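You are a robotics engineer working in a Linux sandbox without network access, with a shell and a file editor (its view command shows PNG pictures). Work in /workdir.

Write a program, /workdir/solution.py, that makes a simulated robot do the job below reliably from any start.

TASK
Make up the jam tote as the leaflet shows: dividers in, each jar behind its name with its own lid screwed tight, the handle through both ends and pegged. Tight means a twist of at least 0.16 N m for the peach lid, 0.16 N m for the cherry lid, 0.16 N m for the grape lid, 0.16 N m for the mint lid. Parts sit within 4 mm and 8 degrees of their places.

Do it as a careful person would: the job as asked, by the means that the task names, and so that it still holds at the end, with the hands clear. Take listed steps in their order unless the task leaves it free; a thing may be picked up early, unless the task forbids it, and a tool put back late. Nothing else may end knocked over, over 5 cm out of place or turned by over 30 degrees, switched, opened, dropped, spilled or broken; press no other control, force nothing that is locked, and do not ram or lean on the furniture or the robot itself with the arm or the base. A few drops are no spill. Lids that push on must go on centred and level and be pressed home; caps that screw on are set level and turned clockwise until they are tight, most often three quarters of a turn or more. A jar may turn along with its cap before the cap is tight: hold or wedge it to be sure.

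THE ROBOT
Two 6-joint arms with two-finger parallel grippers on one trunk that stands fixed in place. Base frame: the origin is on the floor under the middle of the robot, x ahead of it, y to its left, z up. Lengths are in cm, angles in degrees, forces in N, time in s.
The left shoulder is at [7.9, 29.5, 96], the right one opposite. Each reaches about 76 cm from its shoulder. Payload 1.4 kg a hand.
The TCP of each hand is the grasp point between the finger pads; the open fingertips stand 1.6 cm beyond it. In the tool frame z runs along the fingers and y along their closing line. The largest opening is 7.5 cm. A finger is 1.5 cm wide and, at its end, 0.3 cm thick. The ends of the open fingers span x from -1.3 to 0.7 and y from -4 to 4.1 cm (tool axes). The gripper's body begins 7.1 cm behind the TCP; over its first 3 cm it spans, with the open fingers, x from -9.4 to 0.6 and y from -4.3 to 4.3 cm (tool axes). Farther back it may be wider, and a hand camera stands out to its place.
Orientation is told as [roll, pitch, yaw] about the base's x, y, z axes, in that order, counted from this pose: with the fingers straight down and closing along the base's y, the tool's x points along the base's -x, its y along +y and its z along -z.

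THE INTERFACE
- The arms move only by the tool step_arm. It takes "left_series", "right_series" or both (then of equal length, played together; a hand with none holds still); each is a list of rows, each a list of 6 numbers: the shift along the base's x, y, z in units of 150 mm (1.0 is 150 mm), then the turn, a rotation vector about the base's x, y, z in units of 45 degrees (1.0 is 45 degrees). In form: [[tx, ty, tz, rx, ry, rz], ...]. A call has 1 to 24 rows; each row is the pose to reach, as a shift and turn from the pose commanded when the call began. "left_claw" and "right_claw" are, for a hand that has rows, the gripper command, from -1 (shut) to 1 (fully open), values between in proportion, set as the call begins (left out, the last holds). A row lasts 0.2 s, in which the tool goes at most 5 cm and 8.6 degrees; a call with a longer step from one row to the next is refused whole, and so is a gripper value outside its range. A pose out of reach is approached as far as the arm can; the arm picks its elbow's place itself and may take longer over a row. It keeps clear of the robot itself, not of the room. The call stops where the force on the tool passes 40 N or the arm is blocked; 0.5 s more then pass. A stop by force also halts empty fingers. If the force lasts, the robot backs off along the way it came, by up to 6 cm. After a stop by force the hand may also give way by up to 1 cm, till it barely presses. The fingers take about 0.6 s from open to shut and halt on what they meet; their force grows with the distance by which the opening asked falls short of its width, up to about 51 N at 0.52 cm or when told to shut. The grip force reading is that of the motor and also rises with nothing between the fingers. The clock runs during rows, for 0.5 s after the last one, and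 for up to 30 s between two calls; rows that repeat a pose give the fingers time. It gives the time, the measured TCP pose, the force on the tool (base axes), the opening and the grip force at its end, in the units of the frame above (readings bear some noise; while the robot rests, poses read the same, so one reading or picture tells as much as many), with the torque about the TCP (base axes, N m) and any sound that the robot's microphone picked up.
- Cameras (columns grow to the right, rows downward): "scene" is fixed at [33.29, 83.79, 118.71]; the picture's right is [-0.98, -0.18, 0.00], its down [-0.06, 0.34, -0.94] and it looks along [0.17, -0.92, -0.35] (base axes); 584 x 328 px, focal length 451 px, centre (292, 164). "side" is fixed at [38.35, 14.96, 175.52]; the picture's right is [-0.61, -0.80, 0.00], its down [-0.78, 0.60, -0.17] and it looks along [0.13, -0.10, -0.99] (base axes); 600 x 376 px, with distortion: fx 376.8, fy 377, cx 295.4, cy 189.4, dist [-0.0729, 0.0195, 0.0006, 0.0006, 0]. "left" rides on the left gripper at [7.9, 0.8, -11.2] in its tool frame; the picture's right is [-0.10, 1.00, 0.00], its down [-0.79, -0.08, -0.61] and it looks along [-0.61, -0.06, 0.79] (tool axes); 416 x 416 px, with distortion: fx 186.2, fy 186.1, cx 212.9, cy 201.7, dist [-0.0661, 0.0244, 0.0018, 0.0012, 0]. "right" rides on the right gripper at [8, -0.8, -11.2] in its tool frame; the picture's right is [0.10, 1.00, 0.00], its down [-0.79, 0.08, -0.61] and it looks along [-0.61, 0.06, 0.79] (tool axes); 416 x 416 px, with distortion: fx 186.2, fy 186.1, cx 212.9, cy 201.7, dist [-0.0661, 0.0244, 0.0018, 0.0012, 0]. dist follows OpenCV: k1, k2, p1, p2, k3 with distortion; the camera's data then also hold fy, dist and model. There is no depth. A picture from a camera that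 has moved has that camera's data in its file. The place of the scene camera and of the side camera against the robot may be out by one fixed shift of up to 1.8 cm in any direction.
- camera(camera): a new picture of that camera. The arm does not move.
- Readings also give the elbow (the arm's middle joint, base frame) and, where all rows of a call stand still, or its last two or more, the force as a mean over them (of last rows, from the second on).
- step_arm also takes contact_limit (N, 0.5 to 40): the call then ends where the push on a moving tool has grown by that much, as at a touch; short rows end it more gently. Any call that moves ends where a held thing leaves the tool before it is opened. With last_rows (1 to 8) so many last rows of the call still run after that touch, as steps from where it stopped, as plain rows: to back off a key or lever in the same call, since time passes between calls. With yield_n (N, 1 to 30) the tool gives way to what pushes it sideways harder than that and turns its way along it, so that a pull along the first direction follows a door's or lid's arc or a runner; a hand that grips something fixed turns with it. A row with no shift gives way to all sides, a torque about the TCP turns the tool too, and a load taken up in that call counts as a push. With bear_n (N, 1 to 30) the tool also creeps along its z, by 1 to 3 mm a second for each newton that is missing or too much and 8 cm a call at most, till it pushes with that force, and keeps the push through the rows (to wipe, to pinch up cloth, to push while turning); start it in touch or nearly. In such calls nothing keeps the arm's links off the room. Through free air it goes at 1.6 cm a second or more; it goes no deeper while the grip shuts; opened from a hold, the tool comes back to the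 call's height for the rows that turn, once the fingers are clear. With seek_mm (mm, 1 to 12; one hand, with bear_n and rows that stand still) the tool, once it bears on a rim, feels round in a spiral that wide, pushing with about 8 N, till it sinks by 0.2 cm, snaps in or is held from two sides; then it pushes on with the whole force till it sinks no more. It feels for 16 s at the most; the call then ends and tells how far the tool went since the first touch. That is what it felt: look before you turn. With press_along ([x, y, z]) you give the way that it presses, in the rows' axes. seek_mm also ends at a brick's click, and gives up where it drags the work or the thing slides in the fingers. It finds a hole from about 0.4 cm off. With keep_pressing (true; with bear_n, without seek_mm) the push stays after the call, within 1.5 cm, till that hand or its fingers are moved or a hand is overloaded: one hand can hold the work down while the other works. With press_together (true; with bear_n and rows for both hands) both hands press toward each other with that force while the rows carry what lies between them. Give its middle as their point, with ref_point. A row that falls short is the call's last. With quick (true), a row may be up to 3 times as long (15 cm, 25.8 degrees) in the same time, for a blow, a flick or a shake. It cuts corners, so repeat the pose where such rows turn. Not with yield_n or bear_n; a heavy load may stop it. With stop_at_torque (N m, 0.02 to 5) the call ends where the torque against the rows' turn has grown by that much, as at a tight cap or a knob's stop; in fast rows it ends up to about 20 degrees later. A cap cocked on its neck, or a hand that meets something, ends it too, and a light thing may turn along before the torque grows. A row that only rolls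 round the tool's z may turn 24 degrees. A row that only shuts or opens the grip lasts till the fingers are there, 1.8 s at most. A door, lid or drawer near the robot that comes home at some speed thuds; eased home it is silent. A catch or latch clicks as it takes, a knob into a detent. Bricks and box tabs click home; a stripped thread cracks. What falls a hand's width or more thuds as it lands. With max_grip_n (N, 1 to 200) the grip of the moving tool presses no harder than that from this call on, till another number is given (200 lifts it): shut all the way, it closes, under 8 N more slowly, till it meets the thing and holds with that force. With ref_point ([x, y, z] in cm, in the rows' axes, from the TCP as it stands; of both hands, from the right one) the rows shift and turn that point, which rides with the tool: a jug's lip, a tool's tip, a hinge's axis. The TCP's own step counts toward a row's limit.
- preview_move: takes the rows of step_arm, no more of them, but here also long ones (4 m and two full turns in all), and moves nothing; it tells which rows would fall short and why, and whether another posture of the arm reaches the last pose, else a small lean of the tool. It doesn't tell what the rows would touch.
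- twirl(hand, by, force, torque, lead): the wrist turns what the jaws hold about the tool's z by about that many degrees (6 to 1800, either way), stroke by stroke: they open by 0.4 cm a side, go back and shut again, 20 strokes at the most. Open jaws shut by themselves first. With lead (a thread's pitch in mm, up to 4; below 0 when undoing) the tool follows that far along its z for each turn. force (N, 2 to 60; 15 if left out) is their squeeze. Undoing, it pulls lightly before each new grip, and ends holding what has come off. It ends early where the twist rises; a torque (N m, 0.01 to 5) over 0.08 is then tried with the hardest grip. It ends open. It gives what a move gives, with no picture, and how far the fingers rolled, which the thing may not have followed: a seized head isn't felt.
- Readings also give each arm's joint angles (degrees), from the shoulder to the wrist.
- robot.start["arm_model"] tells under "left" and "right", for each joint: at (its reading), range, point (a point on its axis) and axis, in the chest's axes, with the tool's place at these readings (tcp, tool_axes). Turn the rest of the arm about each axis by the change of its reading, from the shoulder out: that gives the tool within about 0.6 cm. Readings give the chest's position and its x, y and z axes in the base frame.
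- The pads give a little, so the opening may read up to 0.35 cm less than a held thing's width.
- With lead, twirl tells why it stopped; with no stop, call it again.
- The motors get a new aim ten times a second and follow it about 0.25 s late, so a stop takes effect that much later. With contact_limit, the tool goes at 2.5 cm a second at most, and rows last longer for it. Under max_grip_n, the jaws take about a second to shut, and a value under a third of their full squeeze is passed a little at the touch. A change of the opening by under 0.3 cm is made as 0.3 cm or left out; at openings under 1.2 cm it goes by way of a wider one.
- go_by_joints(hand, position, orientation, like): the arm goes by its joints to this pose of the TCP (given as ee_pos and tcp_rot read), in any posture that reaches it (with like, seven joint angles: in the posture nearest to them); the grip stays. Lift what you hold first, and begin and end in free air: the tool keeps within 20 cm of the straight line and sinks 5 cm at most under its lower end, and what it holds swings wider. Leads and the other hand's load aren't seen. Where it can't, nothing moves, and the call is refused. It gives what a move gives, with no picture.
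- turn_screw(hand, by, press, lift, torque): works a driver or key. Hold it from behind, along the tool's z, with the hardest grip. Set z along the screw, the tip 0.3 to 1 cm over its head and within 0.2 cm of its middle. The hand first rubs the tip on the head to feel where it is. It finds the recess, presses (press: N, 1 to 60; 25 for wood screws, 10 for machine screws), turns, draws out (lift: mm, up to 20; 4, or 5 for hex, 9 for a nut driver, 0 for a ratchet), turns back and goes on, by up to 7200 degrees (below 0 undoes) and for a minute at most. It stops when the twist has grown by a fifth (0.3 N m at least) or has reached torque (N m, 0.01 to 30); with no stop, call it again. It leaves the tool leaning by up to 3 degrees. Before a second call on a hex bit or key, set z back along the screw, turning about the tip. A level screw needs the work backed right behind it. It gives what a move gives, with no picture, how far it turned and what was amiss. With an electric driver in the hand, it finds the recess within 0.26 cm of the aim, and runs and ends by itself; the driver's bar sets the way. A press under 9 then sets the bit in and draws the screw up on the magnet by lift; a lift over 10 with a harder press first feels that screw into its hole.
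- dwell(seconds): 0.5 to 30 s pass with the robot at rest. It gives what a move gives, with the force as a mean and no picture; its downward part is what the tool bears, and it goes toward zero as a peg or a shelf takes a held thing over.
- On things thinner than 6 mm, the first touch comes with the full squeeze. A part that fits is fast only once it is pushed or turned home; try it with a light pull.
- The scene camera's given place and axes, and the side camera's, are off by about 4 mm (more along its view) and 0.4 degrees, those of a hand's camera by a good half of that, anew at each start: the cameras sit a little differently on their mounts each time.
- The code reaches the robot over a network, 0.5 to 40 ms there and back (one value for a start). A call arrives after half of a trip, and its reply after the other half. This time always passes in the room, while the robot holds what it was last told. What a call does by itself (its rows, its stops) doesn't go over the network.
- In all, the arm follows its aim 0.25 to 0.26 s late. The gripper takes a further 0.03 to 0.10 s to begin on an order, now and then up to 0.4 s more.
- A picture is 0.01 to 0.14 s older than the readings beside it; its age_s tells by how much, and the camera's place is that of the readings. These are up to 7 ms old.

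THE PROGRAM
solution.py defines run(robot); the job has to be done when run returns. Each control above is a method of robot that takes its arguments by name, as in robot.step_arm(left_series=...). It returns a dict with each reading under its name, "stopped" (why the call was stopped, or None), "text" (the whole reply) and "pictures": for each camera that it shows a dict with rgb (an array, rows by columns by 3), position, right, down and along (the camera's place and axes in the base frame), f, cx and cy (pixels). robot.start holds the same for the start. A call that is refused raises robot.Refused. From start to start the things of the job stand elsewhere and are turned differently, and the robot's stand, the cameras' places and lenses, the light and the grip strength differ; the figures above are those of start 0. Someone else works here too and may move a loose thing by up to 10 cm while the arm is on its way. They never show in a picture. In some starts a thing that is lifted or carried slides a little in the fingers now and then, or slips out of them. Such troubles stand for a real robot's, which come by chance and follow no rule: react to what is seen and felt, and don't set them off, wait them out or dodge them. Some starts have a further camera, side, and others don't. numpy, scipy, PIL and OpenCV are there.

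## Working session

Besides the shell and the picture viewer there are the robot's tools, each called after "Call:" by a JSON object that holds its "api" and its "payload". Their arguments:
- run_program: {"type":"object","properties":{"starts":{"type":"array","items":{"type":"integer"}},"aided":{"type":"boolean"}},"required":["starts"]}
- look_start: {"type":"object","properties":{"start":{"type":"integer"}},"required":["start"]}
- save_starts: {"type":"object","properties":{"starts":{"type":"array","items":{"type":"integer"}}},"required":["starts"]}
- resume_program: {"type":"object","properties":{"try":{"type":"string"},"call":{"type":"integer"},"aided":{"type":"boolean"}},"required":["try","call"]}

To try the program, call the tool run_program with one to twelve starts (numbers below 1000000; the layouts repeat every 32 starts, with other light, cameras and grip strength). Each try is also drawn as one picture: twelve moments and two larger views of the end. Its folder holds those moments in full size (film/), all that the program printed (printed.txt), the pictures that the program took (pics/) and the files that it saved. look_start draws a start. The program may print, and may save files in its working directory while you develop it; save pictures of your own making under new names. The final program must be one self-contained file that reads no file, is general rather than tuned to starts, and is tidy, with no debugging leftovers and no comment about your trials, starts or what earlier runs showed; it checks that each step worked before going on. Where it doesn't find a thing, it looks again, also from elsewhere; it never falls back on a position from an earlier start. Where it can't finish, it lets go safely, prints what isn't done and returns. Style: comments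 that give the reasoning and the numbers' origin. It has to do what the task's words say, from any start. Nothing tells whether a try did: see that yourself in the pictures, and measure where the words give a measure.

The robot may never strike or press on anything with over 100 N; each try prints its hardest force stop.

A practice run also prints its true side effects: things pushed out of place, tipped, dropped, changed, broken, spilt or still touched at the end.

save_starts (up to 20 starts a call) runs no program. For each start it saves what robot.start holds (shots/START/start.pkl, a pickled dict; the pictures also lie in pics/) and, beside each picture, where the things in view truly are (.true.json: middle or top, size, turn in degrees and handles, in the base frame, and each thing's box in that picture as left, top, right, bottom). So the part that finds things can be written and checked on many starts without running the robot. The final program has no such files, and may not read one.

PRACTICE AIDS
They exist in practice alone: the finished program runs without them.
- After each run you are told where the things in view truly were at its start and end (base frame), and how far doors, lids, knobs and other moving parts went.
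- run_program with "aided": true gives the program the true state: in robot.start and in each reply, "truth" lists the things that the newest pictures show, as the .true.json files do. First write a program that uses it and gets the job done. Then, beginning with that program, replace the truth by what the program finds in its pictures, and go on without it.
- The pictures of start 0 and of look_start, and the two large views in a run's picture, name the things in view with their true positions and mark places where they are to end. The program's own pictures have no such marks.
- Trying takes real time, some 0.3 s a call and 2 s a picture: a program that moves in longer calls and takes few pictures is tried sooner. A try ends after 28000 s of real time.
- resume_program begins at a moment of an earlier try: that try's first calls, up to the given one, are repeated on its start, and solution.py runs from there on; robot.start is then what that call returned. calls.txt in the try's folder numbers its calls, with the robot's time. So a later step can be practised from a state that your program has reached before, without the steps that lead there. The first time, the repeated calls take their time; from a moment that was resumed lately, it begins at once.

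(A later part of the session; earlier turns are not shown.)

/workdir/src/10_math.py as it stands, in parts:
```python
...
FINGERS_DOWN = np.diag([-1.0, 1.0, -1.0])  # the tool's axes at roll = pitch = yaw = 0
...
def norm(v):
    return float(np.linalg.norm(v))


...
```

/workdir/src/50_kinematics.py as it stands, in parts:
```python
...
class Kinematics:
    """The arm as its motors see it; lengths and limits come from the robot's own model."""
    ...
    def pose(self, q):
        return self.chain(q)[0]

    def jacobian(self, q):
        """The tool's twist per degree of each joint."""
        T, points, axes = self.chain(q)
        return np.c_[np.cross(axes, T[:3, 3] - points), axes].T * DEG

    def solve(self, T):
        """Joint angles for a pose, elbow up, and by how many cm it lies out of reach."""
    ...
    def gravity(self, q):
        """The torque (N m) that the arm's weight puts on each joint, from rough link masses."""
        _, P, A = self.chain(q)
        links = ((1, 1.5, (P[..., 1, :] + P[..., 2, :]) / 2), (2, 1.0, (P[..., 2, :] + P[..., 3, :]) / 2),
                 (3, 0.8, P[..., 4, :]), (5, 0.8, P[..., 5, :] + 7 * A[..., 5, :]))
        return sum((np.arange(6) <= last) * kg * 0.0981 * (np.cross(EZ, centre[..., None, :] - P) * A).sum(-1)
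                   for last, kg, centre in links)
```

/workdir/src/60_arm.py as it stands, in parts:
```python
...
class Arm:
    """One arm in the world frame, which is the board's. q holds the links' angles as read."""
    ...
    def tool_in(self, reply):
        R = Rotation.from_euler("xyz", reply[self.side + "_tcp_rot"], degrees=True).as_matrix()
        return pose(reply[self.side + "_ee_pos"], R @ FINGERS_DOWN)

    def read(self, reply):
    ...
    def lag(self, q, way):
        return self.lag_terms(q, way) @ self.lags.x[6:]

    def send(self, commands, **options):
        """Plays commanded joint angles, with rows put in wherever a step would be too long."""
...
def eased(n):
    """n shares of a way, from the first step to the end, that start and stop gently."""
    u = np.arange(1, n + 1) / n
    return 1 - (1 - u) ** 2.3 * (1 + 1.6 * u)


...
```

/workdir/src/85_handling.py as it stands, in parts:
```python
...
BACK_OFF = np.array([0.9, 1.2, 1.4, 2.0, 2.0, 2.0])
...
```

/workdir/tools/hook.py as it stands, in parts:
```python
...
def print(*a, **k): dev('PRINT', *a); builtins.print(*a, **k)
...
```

Call:
{"api": "run_program", "payload": {"starts": [0]}}

```text
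start 0: the program ran to its end; ended at 6 s after 10 calls; force stops 0; side effects: none; picture: runs/024_start0/film.png
truly, at the start (base frame, cm): divider middle [45.5, 13.5, 76.4], turned -90.0 degrees; divider middle [45.5, 8.5, 76.4], turned -90.0 degrees; peach jam jar middle [61.0, 28.5, 77.4], turned -90.0 degrees; cherry jam jar middle [45.0, 28.5, 77.4], turned -90.0 degrees; grape jam jar middle [53.0, 23.0, 77.4], turned -90.0 degrees; mint jam jar middle [67.5, 22.5, 77.4], turned -90.0 degrees; handle bar middle [67.5, 2.0, 76.6], turned -90.0 degrees; handle peg middle [45.5, 2.2, 76.6], turned -90.0 degrees; handle peg middle [45.5, -2.2, 76.6], turned -90.0 degrees; peach lid middle [53.0, -11.0, 75.4], turned -90.0 degrees; cherry lid middle [61.0, -16.5, 75.4], turned -90.0 degrees; grape lid middle [46.4, -9.5, 75.4], turned -173.0 degrees; mint lid middle [45.5, -16.8, 75.4], turned -90.0 degrees; wooden tote middle [56.0, 6.0, 81.1], turned -90.0 degrees; prep board middle [56.0, 6.0, 75.4], turned -90.0 degrees; orange t-shirt middle [61.1, 49.3, 77.2], its own corners (two of the hem, then the upper outer ends) [[61.6, 41.4, 74.1], [60.7, 48.6, 74.1], [70.9, 54.2, 74.1], [53.4, 43.8, 74.1]], the middle of its top edge [63.3, 57.7, 74.5], 21% lying open
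truly, at the end (base frame, cm): divider middle [45.5, 13.5, 76.4], turned -90.0 degrees; divider middle [45.5, 8.5, 76.4], turned -90.0 degrees; peach jam jar middle [61.0, 28.5, 77.4], turned -90.0 degrees; cherry jam jar middle [45.0, 28.5, 77.4], turned -90.0 degrees; grape jam jar middle [53.0, 23.0, 77.4], turned -90.0 degrees; mint jam jar middle [67.5, 22.5, 77.4], turned -90.0 degrees; handle bar middle [67.5, 2.0, 76.6], turned -90.0 degrees; handle peg middle [45.5, 2.2, 76.6], turned -90.0 degrees; handle peg middle [45.5, -2.2, 76.6], turned -90.0 degrees; peach lid middle [53.0, -11.0, 75.4], turned -90.0 degrees; cherry lid middle [61.0, -16.5, 75.4], turned -90.0 degrees; grape lid middle [46.4, -9.5, 75.4], turned -173.0 degrees; mint lid middle [45.5, -16.8, 75.4], turned -90.0 degrees; wooden tote middle [56.0, 6.0, 81.1], turned -90.0 degrees; prep board middle [56.0, 6.0, 75.4], turned -90.0 degrees; jam tote leaflet middle [87.5, 0.1, 87.3], turned -99.0 degrees
, 3, 4, 5 (row 2: joint 4 at its end (1 is at the shoulder); short by 5.1 cm and 0.0 degrees; another posture of the arm reaches the last pose)']
go ['clock: 1.4', 'right_ee_pos: [39.89, -14.68, 97.45]', 'right_tcp_rot: [0.6, -18.3, -0.6]', 'right_ft_force: [1.3, 1.8, 0.2]', 'right_wrist_torque: [0.03, 0.01, 0.01]', 'right_finger_gap: 7.51', 'right_gripper_force: 0.1', 'right_joint angles: [24.7, 14.9, 0.0, 88.5, 59.7, 97.2, 24.2]', 'right_elbow: [14.02, -26.3, 121.5]']
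0 ['clock: 2.5', 'right_ee_pos: [39.88, -14.69, 97.45]', 'right_tcp_rot: [0.4, -18.4, -0.4]', 'right_ft_force: [1.5, -0.2, -0.1]', 'right_mean force: [1.43, 0.54, 0.36]', 'right_wrist_torque: [0.02, 0.02, -0.03]', 'right_finger_gap: 7.51', 'right_gripper_force: 0.0', 'right_joint angles: [24.9, 14.9, 0.0, 88.5, 59.7, 97.4, 24.1]', 'right_elbow: [14.02, -26.3, 121.5]', "right joints allow a turn about the tool's z of: [90.0, -150.0]"]
go ['clock: 3.2', 'right_ee_pos: [39.88, -14.69, 97.45]', 'right_tcp_rot: [0.4, -18.4, -0.4]', 'right_ft_force: [1.3, 0.9, 0.4]', 'right_wrist_torque: [0.05, 0.05, -0.02]', 'right_finger_gap: 7.51', 'right_gripper_force: 0.1', 'right_joint angles: [24.9, 14.9, 0.0, 88.5, 59.7, 97.4, 24.1]', 'right_elbow: [14.02, -26.3, 121.5]']
go ['clock: 4.0', 'right_ee_pos: [39.83, -14.74, 97.76]', 'right_tcp_rot: [0.3, -18.3, -0.4]', 'right_ft_force: [-0.3, -0.1, -0.7]', 'right_wrist_torque: [0.04, 0.0, -0.01]', 'right_finger_gap: 7.51', 'right_gripper_force: 0.0', 'right_joint angles: [24.8, 14.9, 0.0, 87.8, 60.6, 97.4, 24.1]', 'right_elbow: [14.02, -26.3, 121.5]']
go ['clock: 4.9', 'right_ee_pos: [53.11, -6.25, 93.1]', 'right_tcp_rot: [0.1, -39.3, 17.6]', 'right_ft_force: [-2.6, -0.5, -1.6]', 'right_wrist_torque: [-0.03, 0.0, -0.04]', 'right_finger_gap: 7.51', 'right_gripper_force: 0.2', 'right_joint angles: [28.1, 32.4, 0.0, 79.9, 28.9, 96.5, 8.2]', 'right_elbow: [20.19, -22.4, 118.3]']
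0 ['clock: 6.0', 'right_ee_pos: [54.4, -5.65, 94.22]', 'right_tcp_rot: [-0.4, -43.1, 19.2]', 'right_ft_force: [-2.7, -1.8, 0.1]', 'right_mean force: [-1.85, -0.87, -0.65]', 'right_wrist_torque: [0.0, 0.03, -0.06]', 'right_finger_gap: 7.51', 'right_gripper_force: 0.1', 'right_joint angles: [28.2, 32.4, 0.0, 79.3, 25.6, 96.5, 6.6]', 'right_elbow: [20.19, -22.4, 118.3]', "right joints allow a turn about the tool's z of: [110.0, -120.0]"]
pv ['right hand would fall short: row 1 (row 1: the arm is stretched; short by 20.1 cm and 0.0 degrees; no clear posture reaches the last pose from here)']
```

```bash
cd /workdir
cat > tmp/exp_settle.py <<'E'
import pickle
def run(robot):
    L, R = Arm(robot, 'left'), Arm(robot, 'right'); L.other, R.other = R, L
    arm = R; rng = np.random.default_rng(3); log = []
    def motors(): return arm.kin.solve(arm.tool_in(arm.reply))[0]
    def sync(c):
        arm.command = arm.kin.pose(c)
        rot = Rotation.from_matrix(arm.command[:3, :3] @ FINGERS_DOWN).as_euler('xyz', degrees=True)
        arm.reply = robot.go_by_joints(hand='right', position=arm.command[:3, 3].tolist(), orientation=rot.tolist())
        arm.read(arm.reply)
    sync(arm.q)
    fr = np.array((0.45, 0.6, 0.7, 0.95, 0.8, 0.88))
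    for P in ([20, -40, 31, 36, -19, -13], [10, -48, 55, 30, 20, 30], [0, -70, 90, 30, -10, 0]):
        P = np.array(P, float)
        c = arm.kin.solve(arm.command)[0]
        arm.send(list(c + np.outer(eased(15), P - c)) + [P] * 2)
        way = np.sign(P - c); edge = P.copy()
        for k in range(75):
            r = (0, 0.5, 1.0)[k // 5 % 3]
            joints = rng.random(6) < 0.45
            if not joints.any(): joints[rng.integers(6)] = True
            m0 = motors(); w = np.where(joints, rng.choice([-1, 1], 6), way)
            aim = m0 + np.clip(0.3 * (P - m0), -.3, .3) + rng.normal(size=6) * 0.2
            lead = arm.lag(aim, w)
            rest = edge - r * way * fr
            first = np.where(joints, m0 + arm.lag(aim, -w), rest)
            rows = [first, np.where(joints, aim - w * BACK_OFF + arm.lag(aim, -w), rest)] + [np.where(joints, aim - w * BACK_OFF * s + lead, rest) for s in (0.45, 0.12, 0, 0, 0)]
            arm.send(rows)
            edge = np.where(joints, rows[-1], edge); way = w
            log.append(dict(P=P, r=r, joints=joints, m0=m0, m1=motors(), cmd=rows[-1], way=w.copy(), aim=aim, grav=arm.kin.gravity(aim)))
    pickle.dump(log, open('log.pkl', 'wb'))
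E
cat src/10_math.py src/20_shapes.py src/30_things.py src/40_vision.py src/50_kinematics.py src/60_arm.py src/85_handling.py tmp/exp_settle.py > solution.py
```

```text
(no output)
```

Call:
{"api": "run_program", "payload": {"starts": [0]}}

```text
start 0: the program ran to its end; ended at 461 s after 229 calls; force stops 0; side effects: none; picture: runs/025_start0/film.png
truly, at the start (base frame, cm): divider middle [45.5, 13.5, 76.4], turned -90.0 degrees; divider middle [45.5, 8.5, 76.4], turned -90.0 degrees; peach jam jar middle [61.0, 28.5, 77.4], turned -90.0 degrees; cherry jam jar middle [45.0, 28.5, 77.4], turned -90.0 degrees; grape jam jar middle [53.0, 23.0, 77.4], turned -90.0 degrees; mint jam jar middle [67.5, 22.5, 77.4], turned -90.0 degrees; handle bar middle [67.5, 2.0, 76.6], turned -90.0 degrees; handle peg middle [45.5, 2.2, 76.6], turned -90.0 degrees; handle peg middle [45.5, -2.2, 76.6], turned -90.0 degrees; peach lid middle [53.0, -11.0, 75.4], turned -90.0 degrees; cherry lid middle [61.0, -16.5, 75.4], turned -90.0 degrees; grape lid middle [46.4, -9.5, 75.4], turned -173.0 degrees; mint lid middle [45.5, -16.8, 75.4], turned -90.0 degrees; wooden tote middle [56.0, 6.0, 81.1], turned -90.0 degrees; prep board middle [56.0, 6.0, 75.4], turned -90.0 degrees; orange t-shirt middle [61.1, 49.3, 77.2], its own corners (two of the hem, then the upper outer ends) [[61.6, 41.4, 74.1], [60.7, 48.6, 74.1], [70.9, 54.2, 74.1], [53.4, 43.8, 74.1]], the middle of its top edge [63.3, 57.7, 74.5], 21% lying open
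truly, at the end (base frame, cm): divider middle [45.5, 13.5, 76.4], turned -90.0 degrees; divider middle [45.5, 8.5, 76.4], turned -90.0 degrees; peach jam jar middle [61.0, 28.5, 77.4], turned -90.0 degrees; cherry jam jar middle [45.0, 28.5, 77.4], turned -90.0 degrees; grape jam jar middle [53.0, 23.0, 77.4], turned -90.0 degrees; mint jam jar middle [67.5, 22.5, 77.4], turned -90.0 degrees; handle bar middle [67.5, 2.0, 76.6], turned -90.0 degrees; handle peg middle [45.5, 2.2, 76.6], turned -90.0 degrees; handle peg middle [45.5, -2.2, 76.6], turned -90.0 degrees; peach lid middle [53.0, -11.0, 75.4], turned -90.0 degrees; cherry lid middle [61.0, -16.5, 75.4], turned -90.0 degrees; grape lid middle [46.4, -9.5, 75.4], turned -173.0 degrees; mint lid middle [45.5, -16.8, 75.4], turned -90.0 degrees; wooden tote middle [56.0, 6.0, 81.1], turned -90.0 degrees; prep board middle [56.0, 6.0, 75.4], turned -90.0 degrees; orange t-shirt middle [61.1, 49.3, 77.2], its own corners (two of the hem, then the upper outer ends) [[61.6, 41.4, 74.1], [60.7, 48.6, 74.1], [70.9, 54.2, 74.1], [53.4, 43.8, 74.1]], the middle of its top edge [63.3, 57.7, 74.5], 21% lying open
```

```bash
cd /workdir && cat > tmp/an_settle.py <<'E'
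import pickle, numpy as np, sys
np.set_printoptions(suppress=True, linewidth=200, precision=2)
log = pickle.load(open(sys.argv[1], 'rb'))
for P in np.unique([l['P'] for l in log], axis=0):
    L = [l for l in log if (l['P'] == P).all()]
    print('P', P, 'grav', L[0]['grav'])
    J = np.array([l['joints'] for l in L]); d = np.array([l['m1'] - l['m0'] for l in L]); W = np.array([l['way'] for l in L]); r = np.array([l['r'] for l in L])
    lag = np.array([l['cmd'] - l['m1'] for l in L])
    for s in (1, -1):
        print('  moved way', s, 'lag mean', np.array([lag[J[:, j] & (W[:, j] == s), j].mean() for j in range(6)]), 'sd', np.array([lag[J[:, j] & (W[:, j] == s), j].std() for j in range(6)]))
    for rr in np.unique(r):
        print('  resting r', rr, 'mean fwd', np.array([(d * W)[~J[:, j] & (r == rr), j].mean() for j in range(6)]), 'rms', np.array([np.sqrt((d[~J[:, j] & (r == rr), j] ** 2).mean()) for j in range(6)]),
          'max', np.array([np.abs(d[~J[:, j] & (r == rr), j]).max() for j in range(6)]))
E
python3 tmp/an_settle.py runs/025_start0/log.pkl
```

```text
P [  0. -70.  90.  30. -10.   0.] grav [ 0.    9.1   5.9   1.06  0.07 -0.  ]
  moved way 1 lag mean [0.33 1.15 0.69 1.11 0.84 0.63] sd [0.12 0.16 0.22 0.18 0.13 0.12]
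  moved way -1 lag mean [-0.4  -1.79 -1.15 -0.78 -0.89 -0.64] sd [0.07 0.19 0.16 0.19 0.15 0.13]
  resting r 0.0 mean fwd [0.01 0.17 0.08 0.22 0.17 0.09] rms [0.04 0.23 0.15 0.41 0.23 0.13] max [0.09 0.46 0.5  0.82 0.58 0.28]
  resting r 0.5 mean fwd [ 0.01  0.    0.04  0.04  0.02 -0.01] rms [0.05 0.04 0.11 0.14 0.09 0.06] max [0.13 0.09 0.34 0.28 0.16 0.12]
  resting r 1.0 mean fwd [-0.09 -0.01 -0.01  0.04 -0.04 -0.03] rms [0.12 0.03 0.09 0.12 0.08 0.05] max [0.19 0.06 0.21 0.25 0.14 0.11]
P [ 10. -48.  55.  30.  20.  30.] grav [ 0.   12.43  6.45  1.31 -0.11 -0.  ]
  moved way 1 lag mean [0.37 1.53 0.61 1.17 1.   0.7 ] sd [0.08 0.17 0.41 0.24 0.18 0.13]
  moved way -1 lag mean [-0.39 -2.1  -1.33 -0.76 -0.69 -0.66] sd [0.06 0.15 0.39 0.27 0.12 0.13]
  resting r 0.0 mean fwd [0.07 0.18 0.27 0.2  0.07 0.11] rms [0.1  0.24 0.5  0.27 0.12 0.17] max [0.22 0.44 1.37 0.44 0.24 0.44]
  resting r 0.5 mean fwd [-0.02  0.01  0.05  0.11 -0.05 -0.  ] rms [0.03 0.07 0.2  0.22 0.07 0.07] max [0.05 0.13 0.49 0.52 0.13 0.12]
  resting r 1.0 mean fwd [-0.1  -0.    0.01 -0.03 -0.02 -0.01] rms [0.15 0.06 0.18 0.19 0.07 0.06] max [0.26 0.09 0.37 0.31 0.16 0.15]
P [ 20. -40.  31.  36. -19. -13.] grav [ 0.   13.15  6.62  1.5   0.08 -0.  ]
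  moved way 1 lag mean [0.35 1.66 0.48 1.   0.83 0.65] sd [0.06 0.28 0.68 0.53 0.18 0.09]
  moved way -1 lag mean [-0.31 -2.18 -1.01 -0.99 -0.87 -0.63] sd [0.09 0.37 0.81 0.35 0.2  0.11]
  resting r 0.0 mean fwd [0.04 0.2  0.35 0.39 0.3  0.06] rms [0.08 0.37 0.85 0.56 0.37 0.12] max [0.25 0.86 2.03 1.29 0.7  0.24]
  resting r 0.5 mean fwd [-0.01  0.15  0.23  0.18  0.04 -0.02] rms [0.07 0.33 0.61 0.31 0.11 0.04] max [0.13 0.92 1.48 0.71 0.21 0.08]
  resting r 1.0 mean fwd [-0.1   0.12 -0.26 -0.02 -0.07 -0.03] rms [0.14 0.25 0.78 0.49 0.1  0.08] max [0.2  0.66 2.27 1.36 0.16 0.11]
```

```bash
cd /workdir && cat > tmp/an2.py <<'E'
import pickle, numpy as np, sys
np.set_printoptions(suppress=True, linewidth=200, precision=2)
log = pickle.load(open(sys.argv[1], 'rb'))
for l in log[:45]:
    print(l['r'], ''.join('+' if j and w > 0 else '-' if j else '.' for j, w in zip(l['joints'], l['way'])), 'lag', l['cmd'] - l['m1'], 'd', l['m1'] - l['m0'])
E
python3 tmp/an2.py runs/025_start0/log.pkl; head -c 1500 runs/025_start0/calls.txt
```

```text
0 +-..++ lag [ 0.39 -2.28  0.22 -0.69  0.71  0.65] d [ 0.79  0.65 -1.33 -0.42 -0.21 -0.1 ]
0 .+..-- lag [ 0.32  1.46 -0.36 -0.23 -0.66 -0.7 ] d [ 0.07  0.88  0.58 -0.45 -0.49 -0.17]
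0 --..-. lag [-0.47 -2.39  0.13 -0.52 -1.01 -0.45] d [-0.68  0.06 -0.49  0.29 -0.04 -0.24]
0 ..-.+. lag [-0.4  -1.68 -1.01 -0.03  0.84 -0.52] d [-0.07 -0.7  -0.51 -0.49 -0.48  0.07]
0 -....+ lag [-0.32 -1.57 -1.12 -0.05  0.4   0.58] d [-0.95 -0.11  0.11  0.02  0.44  0.08]
0.5 -+.++. lag [-0.31  1.46 -0.26  1.06  0.99  0.19] d [-0.02  0.82 -0.51 -0.02 -0.28 -0.05]
0.5 .....- lag [-0.15  1.11 -0.23  0.44  0.37 -0.67] d [ 0.06  0.05 -0.03  0.14  0.21 -0.14]
0.5 .--.-- lag [-0.04 -1.99 -1.07  0.36 -0.68 -0.68] d [-0.1  -0.16  0.07  0.08  0.01 -0.04]
0.5 ...+.- lag [-0.06 -1.76 -0.51  1.34 -0.25 -0.59] d [ 0.02  0.07 -0.21 -0.42 -0.04 -0.49]
0.5 --.+.- lag [-0.35 -3.05  0.97 -0.27 -0.26 -0.71] d [-0.24  0.94 -1.48  1.27  0.02  0.1 ]
1.0 ++...- lag [ 0.32  2.01 -0.95  0.14  0.05 -0.81] d [ 0.43 -0.47  2.27 -1.36  0.09 -0.02]
1.0 --.+.- lag [-0.33 -1.76 -0.91  1.4   0.08 -0.66] d [-0.06 -0.36 -0.04 -0.17 -0.03  0.03]
1.0 -...-+ lag [-0.28 -1.24 -0.81  0.37 -0.63  0.63] d [-0.22  0.08 -0.09  0.09 -0.08  0.3 ]
1.0 -....+ lag [-0.43 -1.16 -0.77  0.33  0.01  0.65] d [-0.04 -0.08 -0.04  0.04  0.16  0.44]
1.0 ..--.+ lag [-0.06 -0.86 -0.79 -1.15 -0.05  0.65] d [ 0.08 -0.3  -0.47 -0.4   0.06 -0.05]
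0 ++.-.+ lag [ 0.39  1.79 -0.94 -1.08 -0.67  0.78] d [ 0.35  0.22  0.15 -0.17 -0.18  0.22]
0 ....-. lag [ 0.39  1.77 -0.95 -0.21 -0.78  0.54] d [ 0.    0.01  0.01 -0.87 -0.14  0.24]
0 .++-.. lag [ 0.33  1.78 -1.06 -0.06 -0.57  0.51] d [ 0.06  0.04  2.85 -0.66 -0.21  0.02]
0 -...+. lag [-0.3   0.92  0.14 -0.25  0.79  0.5 ] d [-0.21  0.86 -1.2   0.19  0.18  0.02]
0 .+-... lag [-0.31  1.83 -1.7   0.12  0.8   0.52] d [ 0.01  0.24 -0.1  -0.37 -0.01 -0.02]
0.5 .--+-. lag [-0.15 -2.27 -0.97  0.59 -1.18  0.04] d [ 0.07  0.15 -0.72  1.12  0.62  0.04]
0.5 +...-+ lag [ 0.25 -1.91 -0.59  0.11 -1.16  0.55] d [ 0.39 -0.06 -0.03  0.   -0.11 -0.05]
0.5 +-.... lag [ 0.31 -2.05  0.64 -0.6  -0.74  0.13] d [ 0.13 -0.85 -1.23  0.71 -0.01 -0.02]
0.5 .++..- lag [ 0.1   1.38  1.   -0.34 -0.72 -0.59] d [-0.01  0.6   0.82 -0.27 -0.03 -0.74]
0.5 +....- lag [ 0.3   1.25  0.39 -0.3  -0.75 -0.59] d [ 0.56 -0.17  0.26 -0.04  0.04 -0.3 ]
1.0 +..++. lag [0.39 0.62 0.53 0.63 0.95 0.26] d [-0.05  0.33 -0.49  1.1  -0.05  0.04]
1.0 ...--+ lag [ 0.11  0.7   0.05 -1.07 -0.6   0.57] d [-0.17 -0.08  0.47 -0.12 -0.49  0.18]
1.0 .+-..+ lag [ 0.02  1.98 -2.07  0.19  0.05  0.68] d [ 0.09 -0.13  0.6  -0.32  0.15  0.68]
1.0 ..+--. lag [ 0.06  1.08  0.82 -0.82 -0.88 -0.13] d [-0.04  0.3   0.51 -0.26  0.03 -0.06]
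1.0 ....-+ lag [ 0.14  0.96 -0.08 -0.02 -0.62  0.69] d [-0.07  0.12  0.2   0.15 -0.59 -0.17]
0 .+-.-+ lag [ 0.34  1.61 -1.29 -0.1  -1.25  0.56] d [ 0.25 -0.02 -0.18 -0.86  0.78  0.26]
0 -.-... lag [-0.29  1.56 -0.83 -0.14 -0.56  0.64] d [-0.12  0.05 -0.83  0.03 -0.7  -0.08]
0 ..-.++ lag [-0.31  1.51 -1.05  0.1   0.47  0.52] d [ 0.02  0.05 -0.36 -0.24  0.52  0.23]
0 +..+++ lag [ 0.22  1.27 -0.69  1.76  0.6   0.6 ] d [-0.04  0.24 -0.37  0.08  0.31  0.21]
0 ..-.-+ lag [ 0.21  1.42 -1.24  0.47 -0.94  0.6 ] d [ 0.   -0.15  0.06  1.29  0.07 -0.19]
0.5 +-.+.+ lag [ 0.45 -2.45 -0.27  0.7  -0.47  0.75] d [ 0.02  0.24 -0.62  0.51 -0.07  0.  ]
0.5 +.+... lag [ 0.42 -1.95  0.71 -0.18 -0.45  0.33] d [ 0.32 -0.21  1.25  0.41 -0.02 -0.01]
0.5 -+.+-+ lag [-0.36  1.21 -0.61  0.29 -0.75  0.66] d [-0.79  0.47  0.97  0.9  -0.69 -0.63]
0.5 ....-. lag [-0.17  0.79 -0.22 -0.43 -1.    0.19] d [ 0.04  0.12 -0.4   0.25  0.13  0.03]
0.5 .+--+. lag [-0.17  1.29 -0.46 -1.32  0.67  0.26] d [ 0.    0.67 -1.32  0.03  0.25 -0.07]
1.0 +.-.-+ lag [ 0.38  0.81 -1.37  0.13 -0.89  0.55] d [ 0.03 -0.12  0.14 -0.5  -0.18  0.58]
1.0 .+--.. lag [ 0.14  1.21 -0.46 -1.11 -0.   -0.22] d [-0.2   0.98 -0.5  -0.58 -0.09 -0.11]
1.0 -+...+ lag [-0.27  2.01  0.32 -0.35 -0.05  0.57] d [-0.34 -0.01 -0.08  0.19  0.05  0.09]
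1.0 ..+-+- lag [-0.01  1.35  1.36 -1.57  0.66 -0.57] d [ 0.19  0.06  0.43 -0.21  0.08 -0.59]
1.0 .-+..+ lag [ 0.06 -2.02  0.28 -0.31 -0.02  0.7 ] d [-0.06 -0.59  1.28 -0.31 -0.12  0.36]
1 1.3 s go_by_joints
2 5.6 s step_arm
3 7.7 s step_arm
4 9.8 s step_arm
5 12.0 s step_arm
6 13.9 s step_arm
7 15.8 s step_arm
8 17.9 s step_arm
9 19.9 s step_arm
10 22.0 s step_arm
11 23.9 s step_arm
12 26.0 s step_arm
13 28.1 s step_arm
14 30.2 s step_arm
15 32.2 s step_arm
16 34.1 s step_arm
17 36.1 s step_arm
18 38.2 s step_arm
19 40.1 s step_arm
20 42.2 s step_arm
21 44.2 s step_arm
22 46.1 s step_arm
23 48.2 s step_arm
24 50.1 s step_arm
25 52.4 s step_arm
26 54.6 s step_arm
27 56.5 s step_arm
28 58.4 s step_arm
29 60.3 s step_arm
30 62.2 s step_arm
31 64.2 s step_arm
32 66.1 s step_arm
33 68.0 s step_arm
34 69.9 s step_arm
35 71.8 s step_arm
36 73.8 s step_arm
37 75.7 s step_arm
38 77.8 s step_arm
39 79.7 s step_arm
40 81.8 s step_arm
41 83.8 s step_arm
42 85.7 s step_arm
43 87.6 s step_arm
44 89.5 s step_arm
45 91.6 s step_arm
46 93.6 s step_arm
47 95.5 s step_arm
48 97.4 s step_arm
49 99.5 s step_arm
50 101.6 s step_arm
51 103.8 s step_arm
52 105.9 s step_arm
53 107.8 s step_arm
54 109.7 s step_arm
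55 111.8 s step_arm
56 113.8 s step_arm
57 115.9 s step_arm
58 117.8 s step_arm
59 119.7 s step_arm
60 121.6 s step_arm
61 123.6 s step_arm
62 125.5 s step_arm
63 127.6 s step_arm
64 129.5 s step_arm
65 131.6 s step_arm
66 133.5 s step_arm
67 135.5 s step_arm
68 137.6 s step_arm
69 139.5 s step_arm
70 141.6 s step_arm
71 143.6 s step_arm
72 145.9 s step_arm
73 147.8 s step_arm
74 149.7 s step_arm
75 151.8 s step_arm
76 153.8 s step_arm
77 155.7 s step_arm
78 159.6 s step_ar
```

```bash
cd /workdir && cat tools/st.py tools/dev.py && cat > tmp/ikfit.py <<'E'
import pickle, sys, itertools, numpy as np
np.set_printoptions(suppress=True, linewidth=200, precision=2)
exec(''.join(open('src/%s.py' % n).read() for n in '10_math 20_shapes 30_things 40_vision 50_kinematics 60_arm 85_handling'.split()))
class Rb: start = pickle.load(open('shots/0/start.pkl', 'rb'))
arm = Arm(Rb, 'right'); kin = arm.kin
log = pickle.load(open('runs/025_start0/log.pkl', 'rb'))
fr = np.array((0.45, 0.6, 0.7, 0.95, 0.8, 0.88))
calls = []
for i, l in enumerate(log):
    joints, w, aim, m0 = l['joints'], l['way'], l['aim'], l['m0']; rest = l['cmd']; lead = arm.lag(aim, w)
    rows = [np.where(joints, m0 + arm.lag(aim, -w), rest), np.where(joints, aim - w * BACK_OFF + arm.lag(aim, -w), rest)] + [np.where(joints, aim - w * BACK_OFF * s + lead, rest) for s in (0.45, 0.12, 0, 0, 0)]
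    assert np.abs(rows[-1] - l['cmd']).max() < 1e-6
    calls.append(np.array(rows))
pickle.dump(calls, open('tmp/calls25.pkl', 'wb'))
# regress the elbow's lag residual on the directions
for P in np.unique([l['P'] for l in log], axis=0):
    L = [l for l in log if (l['P'] == P).all()]
    J = kin.jacobian(P) / DEG; J[:3] /= 100
    u, s, vt = np.linalg.svd(J); print(P, 'sv', s.round(3), 'weak', vt[-1])
    for j in (1, 2, 3, 4):
        K = [l for l in L if l['joints'][j]]
        X = np.array([np.r_[1, l['way'] * l['joints']] for l in K]); y = np.array([(l['cmd'] - l['m1'])[j] for l in K])
        c = np.linalg.lstsq(X, y, rcond=None)[0]; print('  j', j + 1, c, 'res', (y - X @ c).std().round(2))
E
python3 tmp/ikfit.py
```

```text
exec(open('/workdir/tools/dev.py').read())
import types
os.chdir('/workdir/tmp'); sys.path.insert(0,'/workdir')
h=open('/workdir/tools/hook.py').read(); exec(h[h.index('_CLS = '):h.index('_run = run')].replace('_W[0] = w','pass')); os.chdir('/workdir')
def state(path):
    return load_state(open(glob.glob(path)[0],'rb').read(),None)
import pickle, sys, os, json, time
import glob
for f in sorted(glob.glob('/workdir/src/*.py')): exec(compile(open(f).read(),f,'exec'))
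np.set_printoptions(suppress=True,linewidth=200,precision=2)
def rpy2R(r): return Rotation.from_euler('xyz',r,degrees=True).as_matrix()@FINGERS_DOWN
def tool(o,h): return pose(o[h+'_ee_pos'],rpy2R(o[h+'_tcp_rot']))
def draw(pic,cam,scene,scale=3,crop=None,match=None,k=0):
    im=cv2.resize(pic.rgb.astype(np.uint8),None,fx=scale,fy=scale,interpolation=cv2.INTER_CUBIC)
    if match is None:
        e=Edges(pic,cam,scene,range(len(scene)),2.0,0.4); px=e.pixels; hit=np.ones(len(px))
    else:
        match.linearise(); n=np.cumsum([0]+[len(e.owner) for e in match.edges]); px=match.edges[k].pixels; hit=match.hit[n[k]:n[k+1]]
    for p,h in zip(px,hit):
        cv2.circle(im,tuple(np.round(((p+.5)*scale-.5)*4).astype(int)),3,(0,255,0) if h>.4 else (255,0,255),-1,cv2.LINE_AA,2)
    if crop: im=im[crop[1]*scale:crop[3]*scale,crop[0]*scale:crop[2]*scale]
    return im
def grid(ims,cols,out='/workdir/tmp/a.png'):
    h=max(i.shape[0] for i in ims); w=max(i.shape[1] for i in ims)
    W=np.zeros((h*((len(ims)+cols-1)//cols),w*cols,3),np.uint8)
    for i,m in enumerate(ims): W[(i//cols)*h:(i//cols)*h+m.shape[0],(i%cols)*w:(i%cols)*w+m.shape[1]]=m
    cv2.imwrite(out,W[...,::-1])
def shots(run):
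    L=pickle.load(open(f'/workdir/runs/{run}/log.pkl','rb'))
    return L[0][2],[(a['camera'],Picture(o['pictures'][a['camera']]),a['last'],a) for n,a,o in L if n=='camera']
[  0. -70.  90.  30. -10.   0.] sv [1.85 1.46 1.   0.27 0.25 0.14] weak [-0.02  0.36 -0.8   0.48 -0.02 -0.03]
  j 2 [-0.32  0.11  1.46 -0.03  0.03 -0.1   0.04] res 0.15
  j 3 [-0.24 -0.02 -0.1   0.96 -0.09  0.04  0.02] res 0.17
  j 4 [ 0.14 -0.01  0.02  0.09  0.96  0.    0.13] res 0.16
  j 5 [-0.02 -0.14  0.04  0.05 -0.06  0.89 -0.02] res 0.12
[ 10. -48.  55.  30.  20.  30.] sv [1.92 1.5  0.96 0.34 0.3  0.09] weak [ 0.01  0.38 -0.81  0.45  0.01  0.01]
  j 2 [-0.3   0.01  1.83 -0.01 -0.1  -0.07  0.08] res 0.14
  j 3 [-0.3   0.19 -0.18  0.94  0.01 -0.15  0.06] res 0.37
  j 4 [ 0.2   0.04 -0.05 -0.1   0.97 -0.02  0.03] res 0.25
  j 5 [ 0.14  0.01  0.02  0.04 -0.01  0.85 -0.02] res 0.15
[ 20. -40.  31.  36. -19. -13.] sv [1.92 1.52 0.95 0.35 0.32 0.06] weak [-0.    0.39 -0.81  0.43 -0.   -0.  ]
  j 2 [-0.25  0.14  1.93 -0.01 -0.03 -0.04 -0.  ] res 0.3
  j 3 [-0.38  0.36 -0.39  0.65 -0.47  0.2   0.04] res 0.71
  j 4 [ 0.01  0.25  0.15  0.03  1.03 -0.01 -0.09] res 0.43
  j 5 [ 0.01 -0.07  0.05  0.07  0.03  0.84 -0.05] res 0.17
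```

```bash
cd /workdir && cat > tmp/ikfit2.py <<'E'
import pickle, sys, itertools, numpy as np
np.set_printoptions(suppress=True, linewidth=200, precision=3)
exec(''.join(open('src/%s.py' % n).read() for n in '10_math 50_kinematics'.split()))
kin = Kinematics(pickle.load(open('shots/0/start.pkl', 'rb')), 'right')
log = pickle.load(open('runs/025_start0/log.pkl', 'rb'))[:150]; calls = pickle.load(open('tmp/calls25.pkl', 'rb'))[:150]
JS = {}
def emu(lam, tp, tr, wr, sub, iters, first=False):
    out = []
    for i, (l, rows) in enumerate(zip(log, calls)):
        if i % 75 == 0:
            J = kin.jacobian(l['P']) / DEG; J[:3] /= 100; Jw = J * np.r_[1, 1, 1, wr, wr, wr][:, None]
            G = Jw.T @ np.linalg.solve(Jw @ Jw.T + lam ** 2 * np.eye(6), Jw); q = l['P'] * DEG; last = q.copy()
        for c in rows * DEG:
            for u in np.arange(1, sub + 1) / sub:
                t = last + u * (c - last)
                for it in range(iters):
                    e = J @ (t - q)
                    if (it or not first) and e[:3] @ e[:3] < tp * tp and e[3:] @ e[3:] < tr * tr: break
                    q = q + G @ (t - q)
            last = c
        out.append(q / DEG)
    return np.array(out)
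M = np.array([l['m1'] for l in log]); JJ = np.array([l['joints'] for l in log]); W = np.array([l['way'] for l in log]); B = np.arange(150) // 75
def score(C):
    r = []
    for j in range(6):
        x = [(C - M)[JJ[:, j] & (W[:, j] == s) & (B == b), j] for s in (1, -1) for b in (0, 1)]
        r.append(np.sqrt(np.mean(np.concatenate([v - v.mean() for v in x]) ** 2)))
    return np.array(r)
if __name__ == '__main__':
    print('exact', score(np.array([l['cmd'] for l in log])))
    res = []
    for p in itertools.product((0.02, 0.05, 0.1, 0.2), (5e-4, 1e-3, 2e-3), (0.005, 0.01, 0.02), (0.3, 1), (1, 2), (30,), (False, True)):
        s = score(emu(*p)); res.append((norm(s), p, s))
    for r in sorted(res, key=lambda r: r[0])[:12]: print(*r)
E
OMP_NUM_THREADS=1 python3 tmp/ikfit2.py
```

```text
exact [0.076 0.251 0.617 0.367 0.172 0.116]
0.769521661011967 (0.05, 0.002, 0.01, 1, 2, 30, False) [0.087 0.257 0.58  0.345 0.206 0.142]
0.7727853522076037 (0.05, 0.001, 0.005, 1, 1, 30, False) [0.077 0.256 0.586 0.364 0.182 0.129]
0.7732775743638635 (0.05, 0.002, 0.01, 1, 1, 30, False) [0.091 0.267 0.57  0.356 0.209 0.153]
0.7736931644629921 (0.05, 0.001, 0.005, 0.3, 2, 30, False) [0.075 0.261 0.583 0.37  0.18  0.125]
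0.7751254231652321 (0.05, 0.001, 0.005, 1, 2, 30, False) [0.077 0.255 0.589 0.365 0.183 0.128]
0.7773223368453441 (0.05, 0.002, 0.02, 1, 2, 30, False) [0.087 0.257 0.58  0.345 0.201 0.185]
0.7779970369476439 (0.02, 0.001, 0.005, 0.3, 2, 30, False) [0.076 0.251 0.596 0.364 0.181 0.13 ]
0.7787283971564453 (0.02, 0.001, 0.005, 1, 1, 30, False) [0.077 0.252 0.596 0.363 0.182 0.13 ]
0.7790932719371803 (0.02, 0.001, 0.005, 0.3, 1, 30, False) [0.076 0.252 0.593 0.37  0.181 0.127]
0.7804072413508283 (0.02, 0.001, 0.005, 1, 2, 30, False) [0.076 0.25  0.599 0.364 0.181 0.13 ]
0.7804584429716539 (0.02, 0.001, 0.01, 0.3, 2, 30, False) [0.079 0.25  0.592 0.363 0.194 0.143]
0.7806899418160829 (0.05, 0.002, 0.005, 1, 1, 30, False) [0.09  0.265 0.577 0.384 0.18  0.138]
```

```bash
cd /workdir && cat > tmp/exp2.py <<'E'
import pickle
def run(robot):
    np.set_printoptions(suppress=True, linewidth=200, precision=2)
    L, R = Arm(robot, 'left'), Arm(robot, 'right'); L.other, R.other = R, L
    arm = R; log = []
    def motors(): return arm.kin.solve(arm.tool_in(arm.reply))[0]
    def sync(c):
        arm.command = arm.kin.pose(c)
        rot = Rotation.from_matrix(arm.command[:3, :3] @ FINGERS_DOWN).as_euler('xyz', degrees=True)
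        arm.reply = robot.go_by_joints(hand='right', position=arm.command[:3, 3].tolist(), orientation=rot.tolist())
        arm.read(arm.reply)
    f = open('o.txt', 'w')
    def show(tag, c): print(tag, 'cmd', c - P, 'ik', motors() - P, 'read', np.array(arm.reply['right_joint angles']), arm.reply['right_elbow'], arm.reply['clock'], file=f)
    sync(arm.q)
    P = np.array([20, -40, 31, 36, -19, -13.])
    c = arm.kin.solve(arm.command)[0]
    arm.send(list(c + np.outer(eased(15), P - c)) + [P] * 2); show('go', P)
    for j, a in ((5, 3), (0, 1.5), (4, 3), (1, 3.5), (3, 3), (2, 3)):
        for s in (1, -1, 1, -1, 0):
            c = P + s * a * (np.arange(6) == j); arm.send([c] * 4); show('step', c)
    for j, a in ((1, 3.5), (2, 3)):
        for s in (1, -1, 1, -1, 0):
            c = P + s * a * (np.arange(6) == j); sync(c); arm.reply = robot.dwell(seconds=1); show('gobj', c)
E
cat src/10_math.py src/20_shapes.py src/30_things.py src/40_vision.py src/50_kinematics.py src/60_arm.py src/85_handling.py tmp/exp2.py > solution.py
```

```text
(no output)
```

Call:
{"api": "run_program", "payload": {"starts": [0]}}

```text
start 0: the program ran to its end; ended at 69 s after 52 calls; force stops 0; side effects: none; picture: runs/026_start0/film.png
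truly, at the start (base frame, cm): divider middle [45.5, 13.5, 76.4], turned -90.0 degrees; divider middle [45.5, 8.5, 76.4], turned -90.0 degrees; peach jam jar middle [61.0, 28.5, 77.4], turned -90.0 degrees; cherry jam jar middle [45.0, 28.5, 77.4], turned -90.0 degrees; grape jam jar middle [53.0, 23.0, 77.4], turned -90.0 degrees; mint jam jar middle [67.5, 22.5, 77.4], turned -90.0 degrees; handle bar middle [67.5, 2.0, 76.6], turned -90.0 degrees; handle peg middle [45.5, 2.2, 76.6], turned -90.0 degrees; handle peg middle [45.5, -2.2, 76.6], turned -90.0 degrees; peach lid middle [53.0, -11.0, 75.4], turned -90.0 degrees; cherry lid middle [61.0, -16.5, 75.4], turned -90.0 degrees; grape lid middle [46.4, -9.5, 75.4], turned -173.0 degrees; mint lid middle [45.5, -16.8, 75.4], turned -90.0 degrees; wooden tote middle [56.0, 6.0, 81.1], turned -90.0 degrees; prep board middle [56.0, 6.0, 75.4], turned -90.0 degrees; orange t-shirt middle [61.1, 49.3, 77.2], its own corners (two of the hem, then the upper outer ends) [[61.6, 41.4, 74.1], [60.7, 48.6, 74.1], [70.9, 54.2, 74.1], [53.4, 43.8, 74.1]], the middle of its top edge [63.3, 57.7, 74.5], 21% lying open
truly, at the end (base frame, cm): divider middle [45.5, 13.5, 76.4], turned -90.0 degrees; divider middle [45.5, 8.5, 76.4], turned -90.0 degrees; peach jam jar middle [61.0, 28.5, 77.4], turned -90.0 degrees; cherry jam jar middle [45.0, 28.5, 77.4], turned -90.0 degrees; grape jam jar middle [53.0, 23.0, 77.4], turned -90.0 degrees; mint jam jar middle [67.5, 22.5, 77.4], turned -90.0 degrees; handle bar middle [67.5, 2.0, 76.6], turned -90.0 degrees; handle peg middle [45.5, 2.2, 76.6], turned -90.0 degrees; handle peg middle [45.5, -2.2, 76.6], turned -90.0 degrees; peach lid middle [53.0, -11.0, 75.4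], turned -90.0 degrees; cherry lid middle [61.0, -16.5, 75.4], turned -90.0 degrees; grape lid middle [46.4, -9.5, 75.4], turned -173.0 degrees; mint lid middle [45.5, -16.8, 75.4], turned -90.0 degrees; jam tote leaflet middle [87.5, 0.1, 87.3], turned -99.0 degrees; wooden tote middle [56.0, 6.0, 81.1], turned -90.0 degrees; prep board middle [56.0, 6.0, 75.4], turned -90.0 degrees
```

```bash
cd /workdir && cat runs/026_start0/o.txt
```

```text
go cmd [0. 0. 0. 0. 0. 0.] ik [ 0.5  -1.51  1.11  1.1   0.9   0.57] read [ 20.5  48.5   0.   45.8  23.4  71.8 -12.5] [26.41, -22.41, 113.49] 5.6
step cmd [0. 0. 0. 0. 0. 3.] ik [ 0.42 -1.34  0.75  1.05  0.68  2.31] read [ 20.4  48.6   0.   45.7  23.2  71.7 -10.7] [26.41, -22.41, 113.49] 6.9
step cmd [ 0.  0.  0.  0.  0. -3.] ik [ 0.38 -1.25  0.52  0.71  0.66 -2.32] read [ 20.4  48.7   0.   45.3  23.   71.7 -15.3] [26.5, -22.4, 113.4] 8.2
step cmd [0. 0. 0. 0. 0. 3.] ik [ 0.36 -1.33  0.65  0.59  0.76  2.4 ] read [ 20.3  48.7   0.   45.4  22.8  71.7 -10.6] [26.5, -22.4, 113.4] 9.6
step cmd [ 0.  0.  0.  0.  0. -3.] ik [ 0.29 -1.28  0.61  0.51  0.57 -2.47] read [ 20.3  48.7   0.   45.4  22.8  71.7 -15.5] [26.5, -22.4, 113.4] 10.9
step cmd [0. 0. 0. 0. 0. 0.] ik [ 0.3  -1.17  0.33  0.64  0.65 -0.53] read [ 20.3  48.8   0.   45.2  22.8  71.7 -13.5] [26.5, -22.4, 113.4] 12.2
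step cmd [1.5 0.  0.  0.  0.  0. ] ik [ 1.27 -1.11  0.22  0.66  0.8  -0.45] read [ 21.2  48.7   0.   45.3  22.7  71.7 -13.5] [26.4, -22.1, 113.39] 13.5
step cmd [-1.5  0.   0.   0.   0.   0. ] ik [-1.25 -1.25  0.6   0.45  0.6  -0.56] read [ 18.8  48.7   0.   45.4  22.6  71.6 -13.5] [26.71, -22.99, 113.4] 14.8
step cmd [1.5 0.  0.  0.  0.  0. ] ik [ 1.47 -1.25  0.57  0.36  0.68 -0.45] read [ 21.5  48.8   0.   45.2  22.7  71.7 -13.5] [26.3, -21.98, 113.42] 16.1
step cmd [-1.5  0.   0.   0.   0.   0. ] ik [-1.45 -1.12  0.37  0.46  0.49 -0.55] read [ 18.6  48.8   0.   45.2  22.7  71.6 -13.5] [26.7, -23.0, 113.4] 17.5
step cmd [0. 0. 0. 0. 0. 0.] ik [-0.15 -1.08  0.28  0.5   0.58 -0.5 ] read [ 19.8  48.8   0.   45.3  22.6  71.6 -13.5] [26.6, -22.59, 113.38] 18.8
step cmd [0. 0. 0. 0. 3. 0.] ik [-0.16 -1.16  0.38  0.53  2.1  -0.51] read [ 19.8  48.8   0.   45.2  22.7  73.1 -13.5] [26.6, -22.59, 113.38] 20.1
step cmd [ 0.  0.  0.  0. -3.  0.] ik [-0.18 -1.3   0.73  0.04 -2.04 -0.45] read [ 19.8  48.8   0.   45.3  22.4  68.9 -13.5] [26.6, -22.59, 113.38] 21.4
step cmd [0. 0. 0. 0. 3. 0.] ik [-0.17 -1.18  0.47  0.29  2.28 -0.53] read [ 19.8  48.8   0.   45.3  22.4  73.3 -13.5] [26.6, -22.59, 113.38] 22.8
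step cmd [ 0.  0.  0.  0. -3.  0.] ik [-0.11 -1.07  0.24  0.27 -1.89 -0.41] read [ 19.9  48.9   0.   45.1  22.4  69.1 -13.4] [26.6, -22.59, 113.38] 24.1
step cmd [0. 0. 0. 0. 0. 0.] ik [-0.12 -1.04  0.21  0.35 -0.44 -0.45] read [ 19.9  48.9   0.   45.1  22.5  70.5 -13.5] [26.6, -22.59, 113.38] 25.4
step cmd [0.  3.5 0.  0.  0.  0. ] ik [-0.16  2.4   0.59  0.09 -0.47 -0.45] read [ 19.8  52.3   0.   45.5  22.2  70.5 -13.5] [27.52, -22.19, 112.11] 26.7
step cmd [ 0.  -3.5  0.   0.   0.   0. ] ik [-0.19 -2.04 -0.02  0.53 -0.44 -0.45] read [ 19.8  48.    0.   44.7  22.8  70.5 -13.5] [26.31, -22.7, 113.7] 28.2
step cmd [0.  3.5 0.  0.  0.  0. ] ik [-0.13  2.14  1.06 -0.45 -0.49 -0.4 ] read [ 19.9  52.2   0.   45.6  22.   70.5 -13.4] [27.51, -22.2, 112.2] 29.7
step cmd [ 0.  -3.5  0.   0.   0.   0. ] ik [-0.14 -1.43  0.11  0.13 -0.45 -0.47] read [ 19.9  48.6   0.   44.9  22.3  70.5 -13.4] [26.52, -22.62, 113.49] 31.3
step cmd [0. 0. 0. 0. 0. 0.] ik [-0.08 -0.98  0.22 -0.16 -0.56 -0.44] read [ 19.9  48.9   0.   45.2  22.   70.5 -13.4] [26.6, -22.52, 113.4] 32.6
step cmd [0. 0. 0. 3. 0. 0.] ik [-0.1  -1.04  0.27  2.62 -0.56 -0.47] read [ 19.9  48.9   0.   45.1  24.8  70.5 -13.4] [26.61, -22.49, 113.31] 33.9
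step cmd [ 0.  0.  0. -3.  0.  0.] ik [-0.11 -0.88 -0.31 -1.17 -0.46 -0.41] read [ 19.9  49.1   0.   44.6  21.   70.5 -13.4] [26.61, -22.49, 113.31] 35.2
step cmd [0. 0. 0. 3. 0. 0.] ik [-0.08 -0.54 -1.27  3.41 -0.47 -0.45] read [ 19.9  49.4   0.   43.6  25.6  70.5 -13.5] [26.7, -22.5, 113.22] 36.5
step cmd [ 0.  0.  0. -3.  0.  0.] ik [-0.1  -0.52 -1.16 -1.89 -0.4  -0.38] read [ 19.9  49.5   0.   43.5  20.5  70.6 -13.4] [26.82, -22.52, 113.09] 37.8
step cmd [0. 0. 0. 0. 0. 0.] ik [-0.13 -0.39 -1.41 -0.45 -0.46 -0.44] read [ 19.9  49.5   0.   43.5  21.7  70.5 -13.4] [26.82, -22.52, 113.09] 39.1
step cmd [0. 0. 3. 0. 0. 0.] ik [-0.13 -0.11  0.95  0.44 -0.56 -0.47] read [ 19.9  49.8   0.   45.9  22.6  70.5 -13.4] [26.8, -22.51, 112.98] 40.5
step cmd [ 0.  0. -3.  0.  0.  0.] ik [-0.11 -0.68 -1.75 -0.29 -0.42 -0.35] read [ 19.9  49.3   0.   43.   22.   70.5 -13.4] [26.7, -22.5, 113.19] 42.0
step cmd [0. 0. 3. 0. 0. 0.] ik [-0.05 -0.03  1.92  0.29 -0.48 -0.41] read [ 19.9  49.9   0.   46.8  22.4  70.5 -13.4] [26.9, -22.4, 112.99] 43.5
step cmd [ 0.  0. -3.  0.  0.  0.] ik [-0.11 -0.57 -0.21 -0.36 -0.53 -0.38] read [ 19.9  49.4   0.   44.5  22.   70.5 -13.4] [26.7, -22.51, 113.22] 45.0
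step cmd [0. 0. 0. 0. 0. 0.] ik [-0.1  -0.25  0.79 -0.08 -0.52 -0.45] read [ 19.9  49.7   0.   45.6  22.1  70.5 -13.4] [26.79, -22.51, 113.09] 46.4
gobj cmd [0.  3.5 0.  0.  0.  0. ] ik [-0.06  2.14  1.37 -0.57 -0.4  -0.41] read [ 19.9  52.2   0.   46.1  21.7  70.5 -13.4] [27.5, -22.19, 112.19] 48.6
gobj cmd [ 0.  -3.5  0.   0.   0.   0. ] ik [-0.12 -2.18  0.28  0.14 -0.5  -0.43] read [ 19.9  47.7   0.   45.2  22.3  70.5 -13.4] [26.31, -22.7, 113.78] 50.9
gobj cmd [0.  3.5 0.  0.  0.  0. ] ik [-0.1   2.47  1.05 -0.43 -0.52 -0.43] read [ 19.9  52.5   0.   45.9  21.7  70.5 -13.4] [27.59, -22.2, 112.11] 53.2
gobj cmd [ 0.  -3.5  0.   0.   0.   0. ] ik [-0.12 -1.93 -0.03  0.22 -0.5  -0.39] read [ 19.9  48.    0.   44.9  22.4  70.5 -13.4] [26.29, -22.59, 113.69] 55.5
gobj cmd [0. 0. 0. 0. 0. 0.] ik [-0.08 -1.42  0.73 -0.35 -0.49 -0.34] read [ 19.9  48.6   0.   45.4  22.   70.5 -13.4] [26.49, -22.61, 113.51] 57.8
gobj cmd [0. 0. 3. 0. 0. 0.] ik [-0.08 -1.04  2.66 -0.01 -0.48 -0.36] read [ 19.9  49.    0.   47.3  22.4  70.5 -13.4] [26.62, -22.51, 113.29] 60.0
gobj cmd [ 0.  0. -3.  0.  0.  0.] ik [-0.09 -0.84 -1.6  -0.38 -0.5  -0.37] read [ 19.9  49.1   0.   43.2  21.8  70.6 -13.4] [26.62, -22.51, 113.29] 62.3
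gobj cmd [0. 0. 3. 0. 0. 0.] ik [-0.04 -0.22  2.77 -0.16 -0.44 -0.44] read [ 20.   49.7   0.   47.7  21.9  70.6 -13.4] [26.8, -22.41, 113.08] 64.6
gobj cmd [ 0.  0. -3.  0.  0.  0.] ik [-0.04 -0.92 -1.23 -0.47 -0.34 -0.34] read [ 19.9  49.2   0.   43.4  21.8  70.6 -13.4] [26.69, -22.5, 113.32] 66.9
gobj cmd [0. 0. 0. 0. 0. 0.] ik [-0.07 -0.32 -0.34  0.2  -0.5  -0.44] read [ 19.9  49.6   0.   44.7  22.2  70.6 -13.4] [26.79, -22.5, 113.1] 69.1
```

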